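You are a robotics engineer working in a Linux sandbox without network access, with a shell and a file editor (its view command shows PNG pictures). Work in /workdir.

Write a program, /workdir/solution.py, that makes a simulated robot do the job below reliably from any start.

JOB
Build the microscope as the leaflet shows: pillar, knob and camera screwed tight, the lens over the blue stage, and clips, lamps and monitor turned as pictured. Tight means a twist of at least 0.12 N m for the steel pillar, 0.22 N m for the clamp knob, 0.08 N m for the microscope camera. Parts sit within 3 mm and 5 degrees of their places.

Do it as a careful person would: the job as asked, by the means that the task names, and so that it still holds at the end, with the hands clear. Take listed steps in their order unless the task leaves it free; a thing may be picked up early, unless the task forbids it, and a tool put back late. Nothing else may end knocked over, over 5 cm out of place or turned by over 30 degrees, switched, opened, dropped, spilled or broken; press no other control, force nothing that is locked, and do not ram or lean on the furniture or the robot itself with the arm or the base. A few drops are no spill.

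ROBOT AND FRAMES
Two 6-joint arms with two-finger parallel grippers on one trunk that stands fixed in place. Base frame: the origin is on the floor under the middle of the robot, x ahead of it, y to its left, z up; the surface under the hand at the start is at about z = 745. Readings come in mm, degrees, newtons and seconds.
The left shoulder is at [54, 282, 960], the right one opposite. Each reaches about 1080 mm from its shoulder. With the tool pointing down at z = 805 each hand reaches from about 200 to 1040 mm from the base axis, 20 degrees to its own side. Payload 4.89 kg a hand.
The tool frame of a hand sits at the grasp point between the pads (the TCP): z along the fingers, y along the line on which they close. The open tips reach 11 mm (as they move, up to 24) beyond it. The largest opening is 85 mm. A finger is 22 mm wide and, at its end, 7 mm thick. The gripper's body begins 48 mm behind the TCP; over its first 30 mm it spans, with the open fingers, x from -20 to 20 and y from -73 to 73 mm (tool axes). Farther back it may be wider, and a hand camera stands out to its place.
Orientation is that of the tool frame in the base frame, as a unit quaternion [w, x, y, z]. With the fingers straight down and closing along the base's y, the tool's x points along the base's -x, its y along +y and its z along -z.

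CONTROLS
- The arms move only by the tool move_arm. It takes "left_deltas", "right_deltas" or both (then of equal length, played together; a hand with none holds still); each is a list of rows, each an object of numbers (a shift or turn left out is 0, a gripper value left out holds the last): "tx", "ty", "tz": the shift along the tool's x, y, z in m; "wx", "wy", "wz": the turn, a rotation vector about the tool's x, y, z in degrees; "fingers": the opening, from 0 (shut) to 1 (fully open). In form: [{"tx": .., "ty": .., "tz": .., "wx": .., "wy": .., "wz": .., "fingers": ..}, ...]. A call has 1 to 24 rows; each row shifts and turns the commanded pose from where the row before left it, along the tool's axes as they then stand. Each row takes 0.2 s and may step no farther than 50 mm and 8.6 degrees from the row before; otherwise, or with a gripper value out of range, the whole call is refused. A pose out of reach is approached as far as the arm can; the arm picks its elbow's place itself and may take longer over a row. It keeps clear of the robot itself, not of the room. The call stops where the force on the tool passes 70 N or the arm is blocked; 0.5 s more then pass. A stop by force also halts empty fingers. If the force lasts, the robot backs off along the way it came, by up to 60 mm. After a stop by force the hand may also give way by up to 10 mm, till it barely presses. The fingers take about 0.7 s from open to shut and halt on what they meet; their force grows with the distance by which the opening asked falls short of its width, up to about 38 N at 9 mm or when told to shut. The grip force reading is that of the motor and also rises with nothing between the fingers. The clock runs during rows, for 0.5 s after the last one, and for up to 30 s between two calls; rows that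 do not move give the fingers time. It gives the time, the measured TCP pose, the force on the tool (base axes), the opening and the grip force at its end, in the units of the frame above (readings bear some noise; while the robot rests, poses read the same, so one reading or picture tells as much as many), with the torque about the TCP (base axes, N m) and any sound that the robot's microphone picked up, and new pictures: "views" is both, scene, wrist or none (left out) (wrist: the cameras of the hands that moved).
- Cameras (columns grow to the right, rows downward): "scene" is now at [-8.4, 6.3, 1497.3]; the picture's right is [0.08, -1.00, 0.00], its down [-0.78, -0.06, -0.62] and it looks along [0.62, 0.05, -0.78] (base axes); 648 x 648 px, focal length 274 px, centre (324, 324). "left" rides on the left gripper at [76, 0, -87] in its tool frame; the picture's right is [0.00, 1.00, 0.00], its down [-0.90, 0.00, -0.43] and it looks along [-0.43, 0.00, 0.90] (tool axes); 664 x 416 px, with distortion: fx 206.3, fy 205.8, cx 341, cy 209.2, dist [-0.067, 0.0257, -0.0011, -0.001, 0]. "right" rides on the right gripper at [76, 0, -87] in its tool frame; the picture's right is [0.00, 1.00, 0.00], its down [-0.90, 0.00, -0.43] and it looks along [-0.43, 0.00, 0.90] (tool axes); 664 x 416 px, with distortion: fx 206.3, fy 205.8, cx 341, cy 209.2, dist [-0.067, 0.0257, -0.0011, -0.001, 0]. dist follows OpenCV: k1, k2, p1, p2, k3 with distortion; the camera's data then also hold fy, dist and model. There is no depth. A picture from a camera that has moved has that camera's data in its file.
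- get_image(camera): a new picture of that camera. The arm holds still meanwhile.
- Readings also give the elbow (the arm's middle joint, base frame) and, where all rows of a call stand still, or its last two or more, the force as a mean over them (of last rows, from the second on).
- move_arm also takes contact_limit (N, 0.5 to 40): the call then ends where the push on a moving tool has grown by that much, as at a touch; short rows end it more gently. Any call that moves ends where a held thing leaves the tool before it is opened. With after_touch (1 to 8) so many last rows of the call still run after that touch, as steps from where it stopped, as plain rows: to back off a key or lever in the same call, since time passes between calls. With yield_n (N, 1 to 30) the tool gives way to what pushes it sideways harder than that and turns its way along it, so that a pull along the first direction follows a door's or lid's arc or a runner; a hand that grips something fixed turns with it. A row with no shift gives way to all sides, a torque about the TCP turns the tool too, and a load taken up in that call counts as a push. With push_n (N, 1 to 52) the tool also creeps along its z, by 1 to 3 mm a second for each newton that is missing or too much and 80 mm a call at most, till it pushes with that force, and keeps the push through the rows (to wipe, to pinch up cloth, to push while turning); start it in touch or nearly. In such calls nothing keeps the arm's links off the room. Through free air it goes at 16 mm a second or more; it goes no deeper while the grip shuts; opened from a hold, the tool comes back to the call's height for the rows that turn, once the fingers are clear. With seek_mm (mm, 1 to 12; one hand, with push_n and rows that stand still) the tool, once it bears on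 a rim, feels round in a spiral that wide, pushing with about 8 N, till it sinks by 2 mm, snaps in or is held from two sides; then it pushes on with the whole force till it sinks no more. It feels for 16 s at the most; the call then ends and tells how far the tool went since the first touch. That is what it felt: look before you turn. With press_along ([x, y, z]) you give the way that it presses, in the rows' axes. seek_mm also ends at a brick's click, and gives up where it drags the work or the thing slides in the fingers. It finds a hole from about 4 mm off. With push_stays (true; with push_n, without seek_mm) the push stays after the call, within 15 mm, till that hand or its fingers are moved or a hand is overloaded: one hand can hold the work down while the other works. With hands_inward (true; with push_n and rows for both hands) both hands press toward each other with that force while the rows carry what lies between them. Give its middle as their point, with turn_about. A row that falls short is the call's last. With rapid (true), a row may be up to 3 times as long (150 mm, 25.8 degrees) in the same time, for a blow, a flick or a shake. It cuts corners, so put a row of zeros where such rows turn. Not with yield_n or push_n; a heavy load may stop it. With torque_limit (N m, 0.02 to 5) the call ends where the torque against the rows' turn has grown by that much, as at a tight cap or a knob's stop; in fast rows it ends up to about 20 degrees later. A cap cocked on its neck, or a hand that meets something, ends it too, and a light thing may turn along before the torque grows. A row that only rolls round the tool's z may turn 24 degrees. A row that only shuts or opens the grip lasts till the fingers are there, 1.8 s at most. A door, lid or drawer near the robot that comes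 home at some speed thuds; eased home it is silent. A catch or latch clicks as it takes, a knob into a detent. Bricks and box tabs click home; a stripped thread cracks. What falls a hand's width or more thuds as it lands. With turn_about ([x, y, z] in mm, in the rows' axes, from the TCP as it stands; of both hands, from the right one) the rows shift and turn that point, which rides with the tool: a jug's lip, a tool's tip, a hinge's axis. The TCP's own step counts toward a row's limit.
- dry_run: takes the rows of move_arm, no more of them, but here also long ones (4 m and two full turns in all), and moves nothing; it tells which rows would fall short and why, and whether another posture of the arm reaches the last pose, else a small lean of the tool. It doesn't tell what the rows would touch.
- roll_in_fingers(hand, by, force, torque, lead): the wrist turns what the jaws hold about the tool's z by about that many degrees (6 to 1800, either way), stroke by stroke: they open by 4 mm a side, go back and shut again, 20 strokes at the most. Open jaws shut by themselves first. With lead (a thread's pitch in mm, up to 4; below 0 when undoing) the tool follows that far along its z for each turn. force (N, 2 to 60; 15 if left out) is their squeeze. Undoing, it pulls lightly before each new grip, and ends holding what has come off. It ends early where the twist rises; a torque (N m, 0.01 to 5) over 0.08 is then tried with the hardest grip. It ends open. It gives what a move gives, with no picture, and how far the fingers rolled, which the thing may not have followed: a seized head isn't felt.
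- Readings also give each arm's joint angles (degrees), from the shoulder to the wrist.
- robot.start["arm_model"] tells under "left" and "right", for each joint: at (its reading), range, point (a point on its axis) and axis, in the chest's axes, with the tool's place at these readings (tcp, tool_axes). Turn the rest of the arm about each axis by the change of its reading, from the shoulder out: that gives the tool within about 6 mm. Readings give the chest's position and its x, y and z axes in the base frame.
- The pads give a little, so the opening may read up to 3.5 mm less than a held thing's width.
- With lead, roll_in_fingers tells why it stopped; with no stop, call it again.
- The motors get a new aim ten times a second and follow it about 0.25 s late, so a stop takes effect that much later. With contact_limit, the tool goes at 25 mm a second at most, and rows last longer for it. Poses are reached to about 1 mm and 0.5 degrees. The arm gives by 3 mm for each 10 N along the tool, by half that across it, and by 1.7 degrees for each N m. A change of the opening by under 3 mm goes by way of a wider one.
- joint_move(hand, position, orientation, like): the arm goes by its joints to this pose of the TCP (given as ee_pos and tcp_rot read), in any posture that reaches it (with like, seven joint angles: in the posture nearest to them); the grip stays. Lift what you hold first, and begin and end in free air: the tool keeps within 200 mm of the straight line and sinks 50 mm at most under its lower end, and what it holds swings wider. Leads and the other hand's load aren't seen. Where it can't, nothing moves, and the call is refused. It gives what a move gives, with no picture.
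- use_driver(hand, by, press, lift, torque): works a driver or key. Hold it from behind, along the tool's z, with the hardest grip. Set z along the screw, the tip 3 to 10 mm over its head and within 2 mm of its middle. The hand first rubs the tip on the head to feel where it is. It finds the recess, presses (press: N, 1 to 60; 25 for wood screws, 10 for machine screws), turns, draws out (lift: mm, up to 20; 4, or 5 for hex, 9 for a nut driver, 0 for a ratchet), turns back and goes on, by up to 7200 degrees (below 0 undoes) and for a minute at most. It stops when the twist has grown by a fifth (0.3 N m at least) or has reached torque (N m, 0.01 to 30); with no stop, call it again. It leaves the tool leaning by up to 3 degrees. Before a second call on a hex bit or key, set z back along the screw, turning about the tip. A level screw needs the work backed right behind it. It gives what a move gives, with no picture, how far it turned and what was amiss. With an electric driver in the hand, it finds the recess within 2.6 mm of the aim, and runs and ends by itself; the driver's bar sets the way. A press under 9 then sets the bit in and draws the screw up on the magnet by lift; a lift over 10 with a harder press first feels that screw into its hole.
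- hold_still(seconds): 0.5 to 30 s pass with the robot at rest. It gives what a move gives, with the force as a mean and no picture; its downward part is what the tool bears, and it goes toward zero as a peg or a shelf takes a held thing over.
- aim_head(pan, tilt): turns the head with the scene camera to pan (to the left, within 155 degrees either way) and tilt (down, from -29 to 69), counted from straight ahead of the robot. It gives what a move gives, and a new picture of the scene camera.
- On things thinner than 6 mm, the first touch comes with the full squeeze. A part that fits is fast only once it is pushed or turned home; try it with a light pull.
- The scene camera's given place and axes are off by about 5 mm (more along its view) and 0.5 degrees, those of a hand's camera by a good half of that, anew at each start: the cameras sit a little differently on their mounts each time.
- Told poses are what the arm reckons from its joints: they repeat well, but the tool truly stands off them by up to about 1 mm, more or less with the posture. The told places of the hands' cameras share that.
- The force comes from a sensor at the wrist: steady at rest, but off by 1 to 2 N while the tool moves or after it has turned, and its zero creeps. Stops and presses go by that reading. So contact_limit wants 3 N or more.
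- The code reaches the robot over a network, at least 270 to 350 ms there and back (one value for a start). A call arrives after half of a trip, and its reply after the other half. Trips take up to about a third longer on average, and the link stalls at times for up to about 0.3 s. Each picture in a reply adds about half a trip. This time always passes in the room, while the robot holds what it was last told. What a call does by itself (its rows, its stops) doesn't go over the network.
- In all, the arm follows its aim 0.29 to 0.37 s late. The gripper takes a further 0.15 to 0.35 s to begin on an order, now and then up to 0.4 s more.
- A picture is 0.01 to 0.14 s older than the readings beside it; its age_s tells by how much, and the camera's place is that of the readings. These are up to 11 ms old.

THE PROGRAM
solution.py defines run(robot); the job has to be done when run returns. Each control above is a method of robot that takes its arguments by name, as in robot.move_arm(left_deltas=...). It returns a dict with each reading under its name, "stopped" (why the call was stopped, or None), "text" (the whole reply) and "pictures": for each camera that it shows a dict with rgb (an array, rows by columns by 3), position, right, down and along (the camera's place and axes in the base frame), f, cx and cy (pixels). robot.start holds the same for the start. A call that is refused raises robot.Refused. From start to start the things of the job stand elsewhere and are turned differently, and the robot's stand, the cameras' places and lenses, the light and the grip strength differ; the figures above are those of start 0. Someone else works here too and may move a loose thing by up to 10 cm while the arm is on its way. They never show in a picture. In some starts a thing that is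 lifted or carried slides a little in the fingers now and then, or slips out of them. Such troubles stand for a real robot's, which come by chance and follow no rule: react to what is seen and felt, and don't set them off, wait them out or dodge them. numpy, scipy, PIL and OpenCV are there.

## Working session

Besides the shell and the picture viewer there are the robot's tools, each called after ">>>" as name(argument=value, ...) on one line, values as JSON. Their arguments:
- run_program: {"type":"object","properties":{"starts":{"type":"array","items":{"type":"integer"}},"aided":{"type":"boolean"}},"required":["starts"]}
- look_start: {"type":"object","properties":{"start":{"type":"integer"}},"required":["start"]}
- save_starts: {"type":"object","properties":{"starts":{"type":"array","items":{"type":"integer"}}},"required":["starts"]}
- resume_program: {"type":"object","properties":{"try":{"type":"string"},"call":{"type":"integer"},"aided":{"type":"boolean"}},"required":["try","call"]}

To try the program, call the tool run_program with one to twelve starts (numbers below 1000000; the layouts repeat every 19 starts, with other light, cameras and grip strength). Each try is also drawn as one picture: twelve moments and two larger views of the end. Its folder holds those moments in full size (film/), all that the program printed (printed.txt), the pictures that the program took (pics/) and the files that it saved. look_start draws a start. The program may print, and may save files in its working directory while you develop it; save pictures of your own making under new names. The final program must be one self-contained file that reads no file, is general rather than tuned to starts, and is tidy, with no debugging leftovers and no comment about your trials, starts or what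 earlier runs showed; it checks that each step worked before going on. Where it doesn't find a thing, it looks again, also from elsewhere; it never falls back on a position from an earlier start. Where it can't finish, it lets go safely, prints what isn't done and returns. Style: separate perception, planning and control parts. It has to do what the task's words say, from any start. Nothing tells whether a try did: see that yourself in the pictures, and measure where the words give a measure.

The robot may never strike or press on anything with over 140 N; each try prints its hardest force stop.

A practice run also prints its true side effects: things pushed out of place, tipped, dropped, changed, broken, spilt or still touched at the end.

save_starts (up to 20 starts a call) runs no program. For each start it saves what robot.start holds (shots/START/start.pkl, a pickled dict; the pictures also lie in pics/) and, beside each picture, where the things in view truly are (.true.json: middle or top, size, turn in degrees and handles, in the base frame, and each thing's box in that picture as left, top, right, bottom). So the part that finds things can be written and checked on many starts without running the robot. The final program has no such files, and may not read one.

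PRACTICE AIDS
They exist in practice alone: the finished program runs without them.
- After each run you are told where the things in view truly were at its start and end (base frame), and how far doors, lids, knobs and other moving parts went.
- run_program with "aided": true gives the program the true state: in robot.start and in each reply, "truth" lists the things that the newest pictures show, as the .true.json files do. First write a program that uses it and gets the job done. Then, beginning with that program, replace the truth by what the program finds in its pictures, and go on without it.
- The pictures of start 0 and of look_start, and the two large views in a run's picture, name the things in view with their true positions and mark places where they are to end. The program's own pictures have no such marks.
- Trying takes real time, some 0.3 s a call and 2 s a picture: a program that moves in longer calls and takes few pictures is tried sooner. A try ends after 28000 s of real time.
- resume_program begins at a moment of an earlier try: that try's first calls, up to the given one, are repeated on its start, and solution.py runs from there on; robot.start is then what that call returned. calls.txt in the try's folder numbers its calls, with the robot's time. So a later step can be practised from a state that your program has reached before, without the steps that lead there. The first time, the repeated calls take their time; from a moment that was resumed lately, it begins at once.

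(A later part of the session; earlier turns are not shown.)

```bash
cd /workdir && cat src/k_*.py
```

```text
# ======================================================================================
# Control: handling the parts
# ======================================================================================

HOVER = 16          # height of a part over its host before it goes on
SHALLOW = 2.6       # the finger tips feel for the floor before they take a part that is no deeper between them
REGRIP_COST = 5.5   # a dearer way to the seat is worse than setting the part down and taking it anew
SHORT_ENTRY = 4     # whether a part went in by less than this can't be told from the hand's height alone
FEELING_SPOTS = [radius * turn(360 * index / count * Z)[:2, 0]     # two places on the rim, then from the middle out
                 for radius, count in ((4.5, 2), (0, 1), (1.7, 6), (0, 1), (3.2, 11)) for index in range(count)]


def budget(thing):
    """What a way to the seat may cost: the more, the more often the part has been set down already."""
    return REGRIP_COST + 3 * thing.set_downs


class Fitter:
    """Takes parts, puts them on their seats, turns them and screws them tight."""

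    def __init__(self, lookout):
        self.lookout, self.world = lookout, lookout.world
        self.spoilt = []    # arms and tool poses with which a grip went wrong

    def spaces(self, thing, place=None):
        place = thing.middle if place is None else place
        return {arm: (self.lookout.space(arm, thing), self.lookout.arm_cost(arm, place)) for arm in self.lookout.arms}

    def workable(self, plans, thing, hover):
        """The first of the plans for which there are clear paths that the arm can follow, or None."""
        failed = self.spoilt[-3:]
        for plan in plans:
            if len(failed) > 25:
                break
            hold, arm = plan.hold, plan.arm
            take, leave = plan.take.pose @ hold.tool, plan.leave.pose @ hold.tool
            if any(other is arm and sum(gap(pose, bad)) < 12 for other, bad in failed for pose in (take, leave)):
                continue
            space, back = self.lookout.space(arm, thing), shift(z=-standoff(hold, thing.shape))
            loaded = np.vstack([hand_balls(hold.width), balls(carry(inverse(hold.tool), thing.shape.skin), 0)])
            if not (space.way_out(take @ back, hand_balls(plan.take.opening), 3)
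                    and (not hover or space.way_out(shift(z=3) @ take, loaded, 3)) and self.in_reach(arm, take, back)):
                failed.append((arm, take))
            elif not (space.way_out(leave @ back, hand_balls(plan.leave.opening), 3)
                      and (not hover or space.way_out(shift(z=hover) @ leave, loaded, 3))
                      and self.in_reach(arm, leave, back)):
                failed.append((arm, leave))
            else:
                return plan
        return None

    def in_reach(self, arm, tool, back):
        self.lookout.use(arm)
        return arm.can_reach([shift(z=60) @ tool @ back, tool @ back, tool, shift(z=100) @ tool])

    def ways_to_seat(self, thing, slot, pose, limit):
        """Plans for taking a part from this pose straight to its seat."""
        lying = replace(thing, pose=pose)
        return transfers(lying, fitting_holds(lying, self.world), self.spaces(thing, lying.middle),
                         seat_goals(self.world, thing, slot), limit)

    def ways_down(self, thing, pose, goals_for, limit=np.inf):
        """Plans for taking a part from this pose to a free place."""
        lying = replace(thing, pose=pose)
        holds = holds_of(lying, thing.kind.grips, self.world)
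        return transfers(lying, holds, self.spaces(thing, lying.middle), goals_for, limit)

    def way_aside(self, thing, slot):
        """A plan for setting a part down, if possible so that it can next be stood upright or taken to its seat."""
        world, kind, verdicts = self.world, thing.kind, {}
        anyhow, upright = rest_goals(world, thing), rest_goals(world, thing, [(0.0, stand) for stand in kind.stands])

        def leads_on(plan):
            pose = world.laid_flat(kind, plan.leave.pose)
            key = tuple(np.round(4 * pose[:3, 1 if kind.period else 2:]).ravel())
            if key not in verdicts and len(verdicts) < 40:
                sequels = [self.ways_to_seat(thing, slot, pose, budget(thing) - 0.5)]
                sequels += [self.ways_down(thing, pose, upright)] * bool(kind.stands and abs(pose[2, 2]) < 0.5)
                verdicts[key] = any(self.workable(itertools.islice(plans, 10), thing, HOVER) for plans in sequels)
            return verdicts.get(key)

        righting = self.ways_down(thing, thing.pose, upright, budget(thing))
        first, second = itertools.tee(self.ways_down(thing, thing.pose, anyhow))
        fallen = kind.stands and all(stand[2, :3] @ thing.pose[2, :3] < 0.9 for stand in kind.stands)
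        choices = [righting] * bool(fallen)
        choices += [filter(leads_on, itertools.islice(first, 600)), second]
        return next(filter(None, (self.workable(plans, thing, HOVER) for plans in choices)), None)

    def bring(self, thing, slot):
        """Takes a loose part to its slot, or else to a place where it can be gripped better."""
        kind, views = thing.kind, self.study(thing)

        def to_seat(limit):
            return self.workable(self.ways_to_seat(thing, slot, thing.pose, limit), thing, kind.entry + HOVER)

        plan = to_seat(budget(thing))
        aside = not plan and self.way_aside(thing, slot)
        plan = plan or aside or to_seat(4 * REGRIP_COST)
        if not plan:
            raise Mishap(f"there is no way to take the {kind.name}")
        self.pick(plan, thing, views)
        if aside:
            self.set_down(plan)
        else:
            self.put_on(plan, slot)

    def make_room(self, thing):
        """Sets aside the nearest part that crowds this one, and tells whether there was one."""
        distances = {other: other.distance(thing.skin()).min() for other in self.world.loose_parts
                     if other is not thing and other.kind is not MONITOR}
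        for other in sorted((other for other in distances if distances[other] < 45), key=distances.get):
            views = self.study(other)
            if plan := self.workable(self.ways_down(other, other.pose, rest_goals(self.world, other)), other, HOVER):
                self.pick(plan, other, views)
                self.set_down(plan)
                return True
        return False

    def way_on(self, arm, goals_for, hover, lift=0):
        """A plan for the part that is in the hand, or None. With a lift, the part is left so far above its goal."""
        space, hold = self.lookout.space(arm), arm.hold
        goals = [(cost + tilt_cost(goal @ hold.tool), shift(z=lift) @ goal) for cost, goal in goals_for(arm, hold)]
        stations = (station(space, arm.load.at(goal), hold, held=True)
                    for cost, goal in sorted(goals, key=lambda option: option[0]) if np.isfinite(cost))
        for leave in itertools.islice(filter(None, stations), 20):
            tool, back = leave.pose @ hold.tool, shift(z=-standoff(hold, arm.load.shape))
            if any(space.paths(arm.aimed, shift(z=hover) @ tool, arm.carried)) and self.in_reach(arm, tool, back):
                return Transfer(arm, hold, leave=leave)
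        return None

    def unload(self, arm, slot=None):
        """Goes on with a part that is still in the hand after a mishap: to its slot, or else to a free place."""
        thing, world = arm.load, self.world
        if plan := slot and self.way_on(arm, seat_goals(world, thing, slot), thing.kind.entry + HOVER):
            return self.put_on(plan, slot)
        choices = itertools.product((rest_goals(world, thing), goals_as_held(world, thing, arm.carried)), (0, 8))
        if plan := next(filter(None, (self.way_on(arm, goals, HOVER, lift) for goals, lift in choices)), None):
            return self.set_down(plan)
        arm.creep(shift(z=TABLE_HEIGHT - arm.aimed[2, 3]) @ arm.aimed, 2)
        return self.let_go(Transfer(arm, arm.hold, leave=Station(thing.pose, arm.hold.width + 12, 0)), thing)

    def study(self, thing):
        """Looks closely at a loose part before it is handled. Gives the views."""
        before = thing.score
        views = self.lookout.examine(thing)
        self.expect(thing, views, before)
        return views

    def expect(self, thing, views, before):
        """Makes sure that a part, which had this score before, and its neighbours are still in their places."""
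        gone = [thing] * bool(thing.score < np.clip(0.7 * before, POSSIBLE, LIKELY))
        gone += [other for other in self.world.gone_from(views[-1]) if other is not thing]
        if gone:
            self.lookout.lose(gone, views[-1:])
            raise Mishap(f"the {gone[0].kind.name} was not where it had been seen")

    def approach(self, plan, thing):
        """Brings the open fingers before a part, and gives the view from there."""
        self.lookout.use(plan.arm)
        tool = thing.pose @ plan.hold.tool @ shift(z=-standoff(plan.hold, thing.shape))
        plan.arm.set_fingers(plan.take.opening)
        self.lookout.go(plan.arm, [tool])
        return self.lookout.look(plan.arm)

    def reach_round(self, plan, thing):
        """Slides the open fingers round a part."""
        arm, tool = plan.arm, thing.pose @ plan.hold.tool
        arm.travel([tool @ shift(z=6 - standoff(plan.hold, thing.shape))], 8)
        if not (arm.creep(tool @ shift(z=-12), 3) and arm.creep(tool, 1.5, 4)):
            if gap(arm.pose, tool)[0] > 2.5:
                self.spoilt.append((arm, tool))
                raise Mishap(f"the fingers met something on their way round the {thing.kind.name}")
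            arm.follow([shift(z=1) @ arm.aimed])

    def close_on(self, plan, thing):
        if not plan.arm.pinch(plan.hold.width):
            self.spoilt.append((plan.arm, thing.pose @ plan.hold.tool))
            plan.arm.set_fingers(plan.take.opening)
            raise Mishap(f"the fingers did not close on the {thing.kind.name} as they should")

    def pick(self, plan, thing, views):
        arm, planned, before = plan.arm, thing.pose, thing.score
        views = [view for view in views if view.camera is arm.camera] + [self.approach(plan, thing)]
        self.world.confirm(thing, views)
        self.expect(thing, views, before)
        if max(gap(planned, thing.pose)) > 5:
            raise Mishap(f"the {thing.kind.name} lies otherwise than it seemed")
        self.reach_round(plan, thing)
        tips = carry(thing.pose @ plan.hold.tool, tip_reach(plan.hold.width) * Z)
        if thing.skin()[:, 2].max() - tips[2] < SHALLOW:
            arm.set_fingers(plan.hold.width + 5)
            arm.creep(shift(z=-4) @ arm.aimed, 0.4, 3)
        grip = arm.pose
        self.close_on(plan, thing)
        off = inverse(thing.pose @ plan.hold.tool) @ grip
        arm.load, arm.hold = thing, replace(plan.hold, tool=plan.hold.tool @ shift(off[0, 3], 0, off[2, 3]))
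        space = self.lookout.space(arm)
        rise = 24 if space.is_clear([grip, shift(z=120) @ grip], arm.carried, 3, leaving=True) else 3
        arm.haven = shift(z=rise) @ arm.aimed
        arm.travel([arm.haven], 4)

    def look_with_load(self, arm, goal):
        """Takes a view and finds in it how the load lies in the fingers, which has to suit the goal."""
        view, load = self.lookout.look(arm), arm.load
        view.load, expected = None, load.pose
        load.pose = pose_in_hand(load, arm.hold.grip, view)
        arm.hold = replace(arm.hold, tool=inverse(load.pose) @ arm.pose)
        view.load = load.at(load.pose)
        if max(gap(expected, load.pose)) > 5 and not station(self.lookout.space(arm), load.at(goal), arm.hold, True):
            raise Mishap(f"the {load.kind.name} slid in the fingers")
        return view

    def let_go(self, plan, thing):
        arm, arm.load = plan.arm, None
        arm.set_fingers(plan.hold.width - 2, plan.hold.width + 3, plan.leave.opening)
        arm.travel([arm.aimed @ shift(z=-standoff(plan.hold, thing.shape))], 8)

    def set_down(self, plan):
        arm, thing, goal = plan.arm, plan.arm.load, plan.leave.pose
        self.lookout.go(arm, [shift(z=HOVER) @ goal @ arm.hold.tool])
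        self.look_with_load(arm, goal)
        arm.travel([shift(z=8) @ goal @ arm.hold.tool], 5)
        arm.creep(shift(z=-3) @ goal @ arm.hold.tool, 0.8, 3.5)
        self.let_go(plan, thing)
        thing.pose, thing.set_downs = self.world.laid_flat(thing.kind, goal), thing.set_downs + 1

    def put_on(self, plan, slot):
        arm, thing, world, kind = plan.arm, plan.arm.load, self.world, slot.kind
        on_seat = inverse(shift(z=kind.proud) @ world.seat(slot)) @ plan.leave.pose
        host = world.all_of(slot.host)[0]

        def tool_at(height):
            return shift(z=height) @ world.seat(slot) @ on_seat @ arm.hold.tool

        self.lookout.go(arm, [tool_at(kind.entry + HOVER + rise) for rise in (30, 0)])
        for height in (HOVER, 5):
            world.track(host, [self.look_with_load(arm, plan.leave.pose)])
            self.lookout.make_sure_of_base()
            arm.travel([tool_at(kind.entry + height)], 8)
        lower = self.feel_in if kind.thread and kind.entry - kind.proud < SHORT_ENTRY else self.lower
        height = lower(arm, kind, tool_at(0))
        thing.slot = slot
        self.let_go(plan, thing)
        thing.pose = shift(z=height if kind.thread else 0) @ canonical(kind, world.seat(slot) @ on_seat)

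    @staticmethod
    def lower(arm, kind, seated):
        """Pushes the load gently down to its seat, feeling for the hole if it catches. Gives the height left."""
        def height():
            return arm.pose[2, 3] - seated[2, 3]

        def down_to(level, step):
            drop = arm.aimed[2, 3] - seated[2, 3] - level
            return drop < 0.5 or arm.creep(shift(z=-drop) @ arm.aimed, step)

        home, start = kind.proud + np.clip((kind.entry - kind.proud) / 2, 1.8, 3), arm.aimed
        for _ in range(4):
            stages = [(max(kind.entry - 19, kind.proud - 1.5), 1), (kind.proud + 8, 3), (kind.proud - 1.5, 1)]
            if all(down_to(*stage) for stage in stages) or height() < home:
                return height()
            caught = height()
            arm.seek(8)
            if height() < min(home, caught - 1):
                return height()
            if height() > max(caught - 1, kind.entry - 2):
                arm.travel([shift(z=4) @ arm.aimed, start], 2)
        raise Mishap(f"the {kind.name} does not go down to its seat")

    @staticmethod
    def feel_in(arm, kind, seated):
        """Touches the load down here and there, till it sinks below its host's rim. Gives the height left."""
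        heights = []
        for spot in FEELING_SPOTS:
            arm.travel([shift(*spot, kind.entry + 3) @ seated], 3)
            arm.creep(shift(*spot, kind.proud - 3) @ seated, 1, 4)
            heights.append(arm.pose[2, 3] - seated[2, 3])
            if heights[-1] < max(heights[:2]) - 1.15:
                return heights[-1]
            arm.travel([shift(*spot, kind.entry + 3) @ seated], 3)
        raise Mishap(f"the {kind.name} does not find its thread")

    def inspect(self, thing, count):
        """Looks at a built-in part and refits it."""
        views = self.lookout.views_of(thing, count)
        self.world.track_seated(thing, views)
        self.lookout.make_sure_of_base()
        return views

    def swivel(self, thing, angle, views):
        """Turns a part on its pin, by the whole angle or as far as one hold allows."""
        kind = thing.kind
        clamped = kind is FOCUS_ARM and len(self.world.carried_by(thing)) > 1
        shares = (1, 0.7, 0.5, 0.3) if abs(angle) > 30 else (1,)
        goals = [(3 * (1 - share), thing.pose @ turn(share * angle * Z)) for share in shares]

        def turned(plan):
            return angle * shares[[goal is plan.leave.pose for _, goal in goals].index(True)]

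        def sweeps(plan):
            tools = [pose @ plan.hold.tool for pose in [thing.pose] + arc(thing.pose, turned(plan), 8)]
            return can_sweep(self.lookout.space(plan.arm, thing), tools, hand_balls(plan.hold.width))

        holds = holds_of(thing, LEVER_GRIPS if clamped else kind.grips[:2], self.world)
        plans = transfers(thing, holds, self.spaces(thing), lambda arm, hold: goals)
        plan = self.workable(filter(sweeps, plans), thing, 0)
        if not plan:
            raise Mishap(f"there is no way to turn the {kind.name}")
        self.grip_seated(plan, thing, views)
        self.close_on(plan, thing)
        held = inverse(thing.pose) @ plan.arm.aimed
        poses = arc(thing.pose, turned(plan), 0.5 if clamped else 4)
        plan.arm.follow([pose @ held for pose in poses])
        self.world.move(thing, poses[-1])
        thing.swivels += 1
        self.let_go(plan, thing)

    def grip_seated(self, plan, thing, views):
        views = [view for view in views if view.camera is plan.arm.camera] + [self.approach(plan, thing)]
        self.world.track(thing, views)
        self.lookout.make_sure_of_base()
        self.reach_round(plan, thing)

    def screw(self, thing, views, jammed=False):
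        """Screws a part down till it takes its thread's torque; one that jammed on the way is undone a little first."""
        kind, thread = thing.kind, thing.kind.thread

        def stay(arm, hold):
            return [(abs(arm.kinematics.roll_of(thing.pose @ hold.tool) - 60) / 60, thing.pose)]

        holds = [hold for hold in holds_of(thing, kind.grips, self.world) if hold.lean < 1]
        plan = self.workable(transfers(thing, holds, self.spaces(thing), stay), thing, 0)
        if not plan:
            raise Mishap(f"there is no way to screw the {kind.name}")
        arm = plan.arm
        self.grip_seated(plan, thing, views)
        seat = self.world.seat(thing.slot)
        arm.travel([frame(thing.pose[:3, 0], Z, [*seat[:2, 3], thing.pose[2, 3]]) @ plan.hold.tool], 3)
        if jammed:
            arm.roll(-360, replace(thread, torque=3 * thread.torque))
        calls = int(np.ceil(kind.proud / thread.pitch / 2)) + (0 if thread.press else 2)
        torque = thread.torque * any(arm.roll(720, thread) and arm.roll(45, thread) for _ in range(calls))
        if thread.press and not torque:
            torque = self.bear_down_and_twist(plan, thread.press)
        arm.travel([arm.aimed @ shift(z=-standoff(plan.hold, thing.shape))], 8)
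        self.world.move(thing, frame(arm.pose[:3, 0], Z, seat[:3, 3]) if kind.period else seat)
        thing.tight = bool(torque >= thread.torque)
        if not thing.tight:
            raise Mishap(f"the {kind.name} did not come tight")
        print(f"The {kind.name} is tight at {torque:.2f} N m.")

    @staticmethod
    def bear_down_and_twist(plan, force):
        """Tightens a square part whose host would turn along if it were not pressed down. Gives the twist taken."""
        arm, clear_of_corners = plan.arm, 1.6 * plan.hold.width
        arm.set_fingers(clear_of_corners)
        if arm.kinematics.roll_of(arm.pose) < -60:
            arm.travel([arm.aimed @ turn(-90 * Z)])
        push = float(np.clip(force + arm.force[2], 1, 2 * force))
        torque = arm.press_and_twist(push) if arm.pinch(plan.hold.width) else arm.torque[2]
        arm.set_fingers(clear_of_corners)
        return torque - arm.torque[2]
```

```bash
cd /workdir && cat src/h_*.py src/b_*.py
```

```text
# ======================================================================================
# Planning: how to hold a part and where to take it
# ======================================================================================

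MOST_TILT = 63      # of the tool from the vertical
SPOT_RADIUS = 35    # of the level patch on which a part is set down
EASY_REACH = 560    # how far ahead of the robot the arms work best
GRAZING = 0.2       # the least clearance of the fingers


@dataclass(eq=False)
class Hold:
    tool: np.ndarray    # the tool's pose in the part's frame
    grip: Grip
    cost: float

    @property
    def width(self):
        return self.grip.width

    @property
    def lean(self):
        return angle_between(self.tool[:3, 2], -Z)


@dataclass(eq=False)
class Station:
    """A pose of the part at which the hand takes or leaves it, and how far the fingers open there."""
    pose: np.ndarray
    opening: int
    cost: float


@dataclass(eq=False)
class Transfer:
    arm: object
    hold: Hold
    take: Station = None
    leave: Station = None


def side_cost(world, arm, place):
    """Rises as a place lies farther on the other arm's side of the table."""
    return 2.5 * ramp((place[1] - world.table.pose[1, 3]) * np.sign(arm.kinematics.foot[1]), 0, -350)


def tilt_cost(tool):
    tilt = angle_between(tool[:3, 2], -Z)
    return 0.6 * (tilt / 45) ** 2 if tilt <= MOST_TILT else np.inf


def approaches(grip, pose):
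    """The closing and pointing directions of the tool that suit a grip of a part at this pose."""
    axis = pose[:3, :3] @ grip.axis
    level = unit(np.cross(axis, Z)) if abs(axis[2]) < 0.995 else pose[:3, 1]
    first, step = (level, 15) if grip.across is None else (pose[:3, :3] @ grip.across, 180)
    for closing in (carry(turn(angle * axis), first) for angle in range(0, 360, step)):
        for pointing in (carry(turn(angle * closing), -axis) for angle in range(0, 360, 15)):
            if abs(closing[2]) < 0.55 and -pointing[2] > np.cos(np.radians(MOST_TILT)):
                yield closing, pointing


def holds_of(thing, grips, world):
    """All ways to pinch a part by these grips with the finger tips above what it lies on."""
    holds, back = [], inverse(thing.pose)
    for grip in grips:
        a, axis, tip = carry(thing.pose, grip.a), thing.pose[:3, :3] @ grip.axis, tip_reach(grip.width)
        line = a + np.outer(fractions(grip.length, 0.5) * grip.length, axis)
        tips = np.array([(x, side * (grip.width / 2 + y), tip) for x in np.linspace(-1, 1, 5) * PAD_HALF_WIDTH
                         for side in (-1, 1) for y in (0, PAD_THICKNESS + 4)])
        for closing, pointing in approaches(grip, thing.pose):
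            sideways = norm(np.cross(pointing, axis))
            first = frame(np.cross(closing, pointing), pointing, a + pointing * (9 * sideways - tip))
            for rank, spot in enumerate(grip.spots):
                ends = carry(first, tips) + spot * axis
                sunk = max(0.0, (world.floor_heights(ends, 0.5) + 1.0 - ends[:, 2]).max())
                rise = unit(Z - axis * axis[2]) if abs(axis[2]) < 0.5 else -pointing
                tool = shift(*(spot * axis + rise * sunk / rise[2])) @ first
                x, _, z = carry(inverse(tool), line).T
                between_pads = (np.abs(x) < PAD_HALF_WIDTH - sideways) & (z < tip - sideways) & (z > tip - PAD_LENGTH)
                contact = grip.length * between_pads.mean()
                if contact > min(0.3 * grip.length, 3.5):
                    cost = (grip.cost + 0.12 * rank + 0.5 * sideways + 2.5 * abs(closing[2]) + tilt_cost(tool)
                            + 2.5 * ramp(contact, min(grip.length, 14), 0))
                    if thing.kind.balance:
                        lever = carry(thing.pose, thing.kind.balance) - line[between_pads].mean(0)
                        cost += 0.5 * (np.cross(lever, Z) @ closing / 30) ** 2
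                    holds.append(Hold(back @ tool, grip, cost))
    return holds


def standoff(hold, shape):
    """How far the tool backs off from a hold to be clear of the part."""
    return float(np.clip(tip_reach(hold.width) - carry(inverse(hold.tool), shape.skin)[:, 2].min() + 14, 40, 110))


def station(space, part, hold, held=False):
    """How the hand can come to, or go from, this hold; None if there is no room. It may brush a part that it held."""
    tool, shut = part.pose @ hold.tool, hand_balls(hold.width)
    if (abs(space.kinematics.roll_of(tool)) > 160 or space.room(tool, shut) < GRAZING
            or not held and part.distance(carry(tool, shut[:, :3])).min() < -1.2):
        return None
    options = []
    for rank, spare in enumerate(hold.grip.spares):
        hand, cost = hand_balls(hold.width + spare), 0.5 * rank
        for back in (0, 5, 12, 25, standoff(hold, part.shape)):
            pose = tool @ shift(z=-back)
            room = space.room(pose, hand)
            if room < GRAZING or part.distance(carry(pose, hand[:, :3])).min() < (-2 if held else 2):
                break
            cost += 0.5 * ramp(room, min(1 + 0.5 * back, 8), 0)
        else:
            options.append(Station(part.pose, hold.width + spare, cost))
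            if cost < 0.5:
                break
    return min(options, key=lambda option: option.cost, default=None)


def transfers(thing, holds, spaces, goals_for, limit=np.inf):
    """Ways to take a thing to one of its goals, cheapest first; the costly checks are put off as long as possible.

    `spaces` gives each arm's free space and cost, `goals_for` the costs and poses of the goals for an arm and a hold.
    """
    order, queue = itertools.count(), []

    def push(cost, plan, goal=None):
        if cost < limit:
            heapq.heappush(queue, (cost, next(order), plan, goal))

    for arm, hold in itertools.product(spaces, holds):
        push(spaces[arm][1] + hold.cost, Transfer(arm, hold))
    while queue:
        cost, _, plan, goal = heapq.heappop(queue)
        space, hold = spaces[plan.arm][0], plan.hold
        if plan.leave:
            yield plan
        elif plan.take:
            leave = station(space, thing.at(goal), hold)
            if leave:
                push(cost + leave.cost, replace(plan, leave=leave))
        elif take := station(space, thing, hold):
            roll = space.kinematics.roll_of(thing.pose @ hold.tool)
            for extra, goal in goals_for(plan.arm, hold):
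                tool = goal @ hold.tool
                rolling = abs(space.kinematics.roll_of(tool) - roll) + abs(roll) / 2
                push(cost + take.cost + extra + tilt_cost(tool) + rolling / 900, replace(plan, take=take), goal)


def alike_for(kind, hold):
    """Of the turns that leave a part looking the same, the one with its held end on top and the hand on its y side."""
    flip = turn(180 * X, kind.shape.middle * Z) if kind.reversible and hold.lean > 90 else UPRIGHT
    return kind.spin_near(-90 - heading((flip @ hold.tool)[:3, 2])) @ flip


def fitting_holds(thing, world):
    """The holds with which a part can go on its seat."""
    kind = thing.kind
    return [hold for hold in holds_of(thing, kind.grips, world)
            if min(hold.lean, 180 - hold.lean if kind.reversible else 180) <= kind.lean]


def seat_goals(world, thing, slot):
    """Poses in which a part may go on its seat. One that has to point a certain way can be turned there afterwards."""
    kind, seat = thing.kind, shift(z=slot.kind.proud) @ world.seat(slot)
    others = [other for other in world.things if other is not thing and other.kind not in (BASE, PILLAR, slot.host)]
    goals = [(1.2 + abs(yaw) / 120 if yaw and slot.slack else 0.0, seat @ turn(yaw * Z))
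             for yaw in range(-180, 180, 15)]
    goals = [(cost, pose) for cost, pose in goals
             if all(other.distance(carry(pose, kind.shape.skin[::3])).min() > -1.5 for other in others) or not cost]
    return lambda arm, hold: [(cost, pose @ alike) for alike in [alike_for(kind, hold)] for cost, pose in goals]


def free_spots(world, thing, count=10):
    """Level, roomy places near a part on which to set it down, with their costs."""
    low, high = world.table_area()
    spots = level_grid(low + (110, 200, 0), high - (130, 200, 0), 20, 0).reshape(-1, 3)
    spots[:, 2] = world.floor_heights(spots, SPOT_RADIUS)
    spots = spots[(spots[:, 2] - world.floor_heights(spots, -SPOT_RADIUS) < 1) & (spots[:, 2] < TABLE_HEIGHT + 14)]
    skins = np.vstack([other.skin()[::5] for other in world.things if other is not thing])
    room = cKDTree(skins[skins[:, 2] > TABLE_HEIGHT + 12, :2]).query(spots[:, :2])[0] - SPOT_RADIUS
    awkward = np.abs(spots[:, 0] - EASY_REACH) / 250
    costs = np.linalg.norm(spots - thing.middle, axis=1) / 500 + 1.5 * ramp(room, 80, 0) + awkward
    chosen = []
    for index in np.argsort(costs):
        if room[index] > 5 and len(chosen) < count and all(norm(spots[index] - spot) > 90 for _, spot in chosen):
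            chosen.append((costs[index], spots[index]))
    return chosen


def useful_rests(thing):
    """Ways to leave a part for a better hold, with their costs: upright if it can be, else on its side, else as it is.

    A flat part may be let go on a slant, from which it settles upright.
    """
    kind, size = thing.kind, thing.shape.high - thing.shape.low
    rests = [(0.0, stand) for stand in kind.stands]
    rests += [(8.5 if kind.stands else 2.5, thing.pose)] * (not thing.set_downs)
    if size[2] < 0.4 * size[0]:
        return rests + [(slant / 20, turn(slant * X) @ turn(yaw * Z))
                        for slant in (30, 62) for yaw in np.arange(0, kind.period or 1, 45)]
    return rests + [(3.5 if kind.stands else 0.0, rest) for rest in kind.rests if abs(rest[2, 2]) < 0.5]


def rest_goals(world, thing, rests=None):
    """Poses in which to set a part down, clear of all else."""
    kind, spots, rests = thing.kind, free_spots(world, thing), rests or useful_rests(thing)
    others = [Body(t.shape.fittings, t.pose) if t in world.boards else t for t in world.things if t is not thing]

    def is_free(pose):
        skin = carry(pose, thinned(kind.shape.skin, 80))
        return np.ptp(world.floor_heights(skin, 5)) < 1 and all(other.distance(skin).min() > 10 for other in others)

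    @lru_cache(maxsize=None)
    def group(index):
        cost, rest = rests[index]
        poses = [turn(yaw * Z) @ laid(kind, rest) for yaw in range(0, 360, 30)]
        return [(cost + extra + (pose[0, 2] + 1) / 2, shift(*spot) @ pose)
                for extra, spot in spots for pose in poses if is_free(shift(*spot) @ pose)]

    def goals_for(arm, hold):
        alike = alike_for(kind, hold)
        return [(cost + side_cost(world, arm, pose[:3, 3]), pose @ alike) for index, (_, rest) in enumerate(rests)
                if np.isfinite(tilt_cost(rest @ alike @ hold.tool)) for cost, pose in group(index)]

    return goals_for


def goals_as_held(world, thing, carried):
    """Poses in which a part, tilted as it now is, or else the hand that holds it, just touches a free place."""
    def goals_for(arm, hold):
        lowest = carry(thing.pose @ hold.tool, carried[:, :3])[:, 2].min()
        grounded = shift(*-thing.middle[:2], 3 - lowest) @ thing.pose
        return [(cost + side_cost(world, arm, spot), shift(*spot) @ turn(yaw * Z) @ grounded)
                for cost, spot in free_spots(world, thing) for yaw in range(0, 360, 30)]

    return goals_for


def arc(pose, angle, step=3.0):
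    """The poses of a part as it turns about its own axis."""
    return [pose @ turn(part * Z) for part in np.linspace(0, angle, int(abs(angle) / step) + 3)[1:]]


def can_sweep(space, tools, carried):
    rolls = [space.kinematics.roll_of(tool) for tool in tools]
    return np.abs(np.diff(rolls)).max() < 30 and all(space.room(tool, carried) > GRAZING for tool in tools)


# ======================================================================================
# The gripper, the kit and the leaflet's plan
# ======================================================================================

TABLE_HEIGHT = 745.0
FULL_OPENING = 85
PAD_HALF_WIDTH, PAD_LENGTH, PAD_THICKNESS = 11.0, 37.5, 7.0
HAND_CAMERA = np.array([76.0, 0.0, -87.0])
POINTING_DOWN = frame(-X, -Z, ORIGIN)


def tip_reach(opening):
    """How far the finger tips stand beyond the TCP; they swing forward as they close."""
    return float(np.sqrt(57.5 ** 2 - (opening / 2 - 5.7) ** 2) - 32.8)


def link(a, b, half_width, half_thickness):
    a, b = np.array([0, *a]), np.array([0, *b])
    return Block((-half_width, half_width), (-half_thickness, half_thickness), (-4, norm(b - a) + 4),
                 pose=frame(X, b - a, a))


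def pad_solids(opening):
    half, tip = opening / 2, tip_reach(opening)
    return [Block((-PAD_HALF_WIDTH, PAD_HALF_WIDTH), (s * half, s * (half + PAD_THICKNESS)), (tip - PAD_LENGTH, tip))
            for s in (-1, 1)]


@lru_cache(maxsize=None)
def gripper_shape(opening):
    half, tip = opening / 2, tip_reach(opening)
    solids = pad_solids(opening) + [post(-95, -72, 39, end_radius=33), Block((-18, 18), (-20, 20), (-72, -52))]
    for s in (-1, 1):
        solids += [Block((-7.5, 7.5), (s * (half + 7), s * (half + 14)), (tip - 44, tip - 7)),
                   Block((-10, 10), (s * (half + 2), s * (half + 28)), (tip - 57, tip - 44)),
                   link((s * 13.2, -77.3), (s * (half + 7.5), tip - 44.5), 19.5, 6),
                   link((s * (56 + 0.08 * opening), -64 - 0.27 * opening), (s * (half + 25.5), tip - 51), 13.5, 7)]
    return Shape(solids, 2.5)


WRIST = Shape([post(-142, -95, 40), Block((-54, -39), (-20, 20), (-120, -84)), Block((39, 80), (-13, 13), (-135, -100)),
               Block((-14, 14), (-14, 14), (-24, 2), pose=shift(*HAND_CAMERA) @ turn(-25.5 * Y))], 4.0)
OPEN_PADS = Shape(pad_solids(FULL_OPENING), 1.5)


@dataclass
class Grip:
    """A stretch of a part, from a to b, that the pads can pinch.

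    `spots` are the places for the finger tips, in mm from a, best first. Flat faces are `across` a direction.
    `spares` tell by how much wider the fingers may open to get round it, best first.
    """
    a: tuple
    b: tuple
    width: int
    spots: tuple
    across: tuple = None
    cost: float = 0.0
    spares: tuple = (12, 7)

    def __post_init__(self):
        self.a, self.b = np.array(self.a, float), np.array(self.b, float)
        self.length, self.axis = norm(self.b - self.a), unit(self.b - self.a)


def waist(z0, z1, width, heights, **options):
    return Grip((0, 0, z0), (0, 0, z1), width, tuple(h - z0 for h in heights), **options)


@dataclass
class Thread:
    """`torque` is the twist to give, safely above the one asked for; `press` keeps a loose host from spinning."""
    pitch: float
    torque: float
    press: float = 0.0


UPRIGHT, UPSIDE_DOWN = np.eye(4), turn(180 * X)
ON_SIDE, ON_OTHER_SIDE = turn(90 * X), turn(-90 * X)
ON_ENDS = turn(90 * Y), turn(-90 * Y)


@dataclass(eq=False)
class Kind:
    """A kind of thing. Its frame has z up as built, and its origin under its hub."""
    name: str
    shape: Shape
    rests: tuple = (UPRIGHT,)   # the ways it can lie on a flat surface
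    period: float = 360.0       # it looks the same after this turn about z; 0 if round
    reversible: bool = False    # whether either end may be up
    grips: tuple = ()
    lean: float = 16.0          # how far from its axis the tool may point when fitting it
    entry: float = 0.0          # height above its seat at which it first meets its host
    proud: float = 0.0          # height above its seat down to which the hand can push it
    play: tuple = (0.15, 0.01)  # how far it shifts and tilts on its seat
    thread: Thread = None
    balance: tuple = None       # its centre of mass, if it is heavy enough to swing in the fingers
    stands: tuple = (UPRIGHT,)  # the ways it stands without a peg in which it is easy to take for fitting
    twins: tuple = ()           # turns after which it looks much the same
    clarity: float = 1.0        # how plainly its edges show

    def spin_near(self, angle):
        """The turn about z, nearest to this angle, after which it looks the same."""
        return turn((angle - wrap(angle, self.period) if self.period else angle) * Z)


def board(half_width, pegs, rails=()):
    solids = [Block((-half_width, half_width), (-132.5, 132.5), (0, 10), "wood")]
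    solids += [post(10, top, 3, at=(x, y)) for x, y, top in pegs]
    solids += [Block((x - 2.5, x + 2.5), (-92.5 - half, -92.5 + half), (10, 18)) for x, half in rails]
    return Shape(solids, 4.0)


def lamp_solids():
    neck = [(0, 0, 31), (0, 0, 61), (2.5, 0, 67), (13, 0, 76)]
    return [post(0, 26, 8, "dark", bore=3.4, rims="a"), post(26, 31, 8, "dark", end_radius=4, rims="b"),
            *(Rod(a, b, 3, "steel", rims="") for a, b in zip(neck, neck[1:])),
            Rod((14.3, 0, 75.4), (18, 0, 72), 3.5, end_radius=7.8, rims=""),
            Rod((18, 0, 72), (30, 0, 61), 7.8, "dark", rims="b")]


TABLE = Kind("table", Shape([Block((-312, 312), (-625, 625), (-1, 0), "table")], 15.0), period=180)
LEAFLET = Kind("leaflet", Shape([Block((0, 300), (-210, 210), (-2, 0), "white", pose=turn(-62 * Y)),
                                 Block((0, 193), (-210, 210), (0, 3)),
                                 Block((0, 270), (-210, 210), (0, 2), pose=shift(193) @ turn(-101 * Y))], 8.0))
PEG_BOARD = Kind("peg board", board(110, [(x, y, 28) for x in (-85, 20) for y in (-22.5, 42.5)] + [(-10, 109.5, 28)],
                                    [(-70, 18), (-40, 18), (41, 9), (59, 9)]), period=180)
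PARTS_BOARD = Kind("parts board", board(120, [(-85, 97.5, 22)]), period=180)
BASE = Kind("base", Shape([
    Block((-85, 85), (-78.7, 127.2), (3, 19), "white", soft=2.7, corner=16), post(19, 21.4, 33, bore=29.5),
    post(19, 27, 20, at=(0, 100)), post(27, 39, 4, at=(0, 100)),
    *(post(19, 30.6, 2.7, at=(s * 52, 0)) for s in (-1, 1)), *(post(19, 36.6, 3.1, at=(s * 66, 52)) for s in (-1, 1))]))

PLATE = Kind("stage plate", Shape([post(0, 5.8, 28.5, "blue")]), rests=(UPRIGHT, ON_SIDE), period=0, reversible=True,
             grips=(waist(0, 6, 57, [2.0]),), lean=1, entry=2.4, proud=0.7, play=(0.3, 0.01))
CLIP = Kind("stage clip", Shape([post(0, 18, 7, "steel", bore=2.9), Block((5, 36), (-4.6, 4.6), (6.3, 7.3), "steel")],
                                1.5),
            rests=(UPRIGHT, UPSIDE_DOWN, *(ON_SIDE @ turn(angle * Z) for angle in (0, 22.5, 67.5, 112.5, 157.5, 180))),
            grips=(waist(0, 18, 14, [5, 2], across=Y), waist(0, 18, 14, [9, 12, 14, 16, 19, 22], cost=0.15),
                   Grip((-7, 0, 9), (7, 0, 9), 18, (7,), across=Z), waist(0, 18, 14, [9, 12], cost=1.5, spares=(32,))),
            entry=11.6, play=(0.2, 0.5), clarity=1.1,
            twins=(turn(180 * Z, 14.5 * X), *(turn(angle * X, 9 * Z) for angle in (90, 180, 270)),
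                   *(turn(angle * Z) for angle in (-50, -25, 25, 50))))
LAMP = Kind("spot lamp", Shape(lamp_solids(), 1.5), rests=(ON_SIDE, ON_OTHER_SIDE, UPRIGHT),
            grips=(waist(0, 26, 16, [15, 18, 21, 11]), Grip((18, 0, 72), (30, 0, 61), 16, (8, 4, 12), cost=1.5),
                   waist(33, 60, 6, [46], cost=2.0)),
            lean=66, entry=17.6, play=(0.25, 1.5), stands=(),
            twins=tuple(turn(angle * Z) for angle in (-135, 135, 180)))
PILLAR = Kind("steel pillar", Shape([post(0, 130, 10, "steel", bore=4), post(130, 146, 3.7, "steel")]),
              rests=(UPRIGHT, ON_SIDE), period=0, grips=(waist(0, 130, 20, [105, 80, 65]),),
              lean=61, entry=12, proud=6, thread=Thread(1.5, 0.2), balance=(0, 0, 66), clarity=0.8)
SLEEVE = Kind("spacer sleeve", Shape([post(0, 90, 15, "dark", bore=10.5)]), rests=(UPRIGHT, ON_SIDE), period=0,
              reversible=True, grips=(waist(0, 90, 30, [78, 58, 45, 30]),), entry=146)
LEVER_GRIPS = (Grip((0, -100, 0), (0, -100, 24), 50, (8, 14), cost=4.0),
               Grip((0, -48, 1), (0, -48, 23), 52, (5, 9), across=X, cost=6.0))
FOCUS_ARM = Kind("focus arm", Shape([
    post(0, 40, 20, "white", bore=10.2), post(0, 24, 25, "white", at=(0, -100), bore=18),
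    Block((-12, 12), (-81, -14), (0, 24), "white"), Block((14, 87), (-8, 8), (0, 13.5), "white"),
    post(13.5, 32, 3, at=(78.5, 0)), *(Rod((s * 12, -48, 12), (s * 26, -48, 12), 11, "dark") for s in (-1, 1))]),
    rests=(UPRIGHT, turn(168 * X), turn(-90 * Y)), entry=56, balance=(5, -40, 14),
    grips=(waist(0, 40, 40, [16, 26]), *LEVER_GRIPS, Grip((0, -75, 12), (0, -20, 12), 24, (35,), across=Z, cost=1.0)))
WASHER = Kind("brass washer", Shape([post(0, 3, 16.7, "brass", bore=4.2)], 1.5), rests=(UPRIGHT, ON_SIDE), period=0,
              reversible=True, grips=(waist(0, 3, 34, [-2.0]),), lean=1, entry=16, proud=3.8)
KNOB = Kind("clamp knob", Shape([post(0, 5.4, 11, "dark", bore=4, rims="a"), post(5.4, 19, 17.2, "dark", bore=4)], 1.5),
            rests=(UPRIGHT, ON_SIDE, UPSIDE_DOWN), period=0, grips=(waist(5.4, 19, 35, [5, 10, 14, 18]),),
            entry=14, proud=8.6, thread=Thread(1.25, 0.37), twins=(turn(180 * X, 9.5 * Z),))
LENS = Kind("zoom lens", Shape([post(0, 61, 17.3, "dark"), post(61, 73.5, 23, "steel"), post(73.5, 87, 15, "dark"),
                                post(87, 92, 12.2, "steel")]),
            rests=(UPRIGHT, turn(85 * X), UPSIDE_DOWN), period=0,
            grips=(waist(61, 73.5, 46, [63.5]), waist(0, 58, 35, [42, 30], cost=0.3)), entry=62, play=(0.4, 0.1),
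            balance=(0, 0, 50), twins=(turn(180 * X, 46 * Z),))
CAMERA = Kind("microscope camera", Shape([Block((-22, 22), (-22, 22), (6, 46), "red", soft=3),
                                          post(0, 6, 16, "steel", bore=12.3)]),
              rests=(UPRIGHT, ON_SIDE, UPSIDE_DOWN), period=90,
              grips=tuple(waist(6, 46, 44, [22, 30], across=axis) for axis in (X, Y)),
              entry=5.5, proud=2.5, thread=Thread(0.8, 0.12, press=16),
              twins=tuple(turn(spin, 26 * Z) for spin in (90 * X, -90 * X, 90 * Y, -90 * Y, 180 * X)))
MONITOR = Kind("small monitor", Shape([post(0, 50, 8, "dark", bore=3.3), Block((-54, 54), (-8, 8), (50, 118), "grey",
                                                                               soft=2)]),
               rests=(UPRIGHT, ON_SIDE, ON_OTHER_SIDE, *ON_ENDS),
               grips=(waist(50, 118, 16, [92], across=Y),
                      *(Grip((0, 0, 84), (end, 0, 84), width, (26, 34), across, 1.0)
                        for width, across in ((16, Y), (68, Z)) for end in (-54, 54))),
               lean=61, entry=18, play=(0.2, 1.0), balance=(0, 0, 80), stands=ON_ENDS)
SEARCH_ORDER = (MONITOR, FOCUS_ARM, CAMERA, PLATE, WASHER, LENS, SLEEVE, PILLAR, KNOB, LAMP, CLIP)
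HOLDERS = {PEG_BOARD: (MONITOR, shift(-10, 109.5, 10)), PARTS_BOARD: (PILLAR, shift(-85, 97.5, 10))}


@dataclass(eq=False)
class Slot:
    """A place in the microscope: a seat in the frame of a host. `slack` is the turn allowed, if the turn matters."""
    kind: Kind
    host: Kind
    seat: np.ndarray
    slack: float = None


def facing_stage(x, y):
    return shift(x, y, 19) @ turn(heading((-x, -y)) * Z)


SAG = 1.5   # how much lower than its hub the focus arm hangs on average while it is not clamped
LEAFLET_STEPS = (
    Slot(PLATE, BASE, shift(z=19)),
    *(Slot(CLIP, BASE, facing_stage(s * 52, 0), 2.5) for s in (-1, 1)),
    *(Slot(LAMP, BASE, facing_stage(s * 66, 52), 2.5) for s in (-1, 1)),
    Slot(PILLAR, BASE, shift(0, 100, 27)),
    Slot(SLEEVE, PILLAR, shift()),
    Slot(FOCUS_ARM, PILLAR, shift(z=90), 0.7),
    Slot(WASHER, FOCUS_ARM, shift(z=40 + SAG)),
    Slot(KNOB, FOCUS_ARM, shift(z=43)),
    Slot(LENS, FOCUS_ARM, shift(0, -100, -37.5)),
    Slot(CAMERA, LENS, shift(z=87.5)),
    Slot(MONITOR, FOCUS_ARM, shift(78.5, 0, 13.8), 2.5))
```

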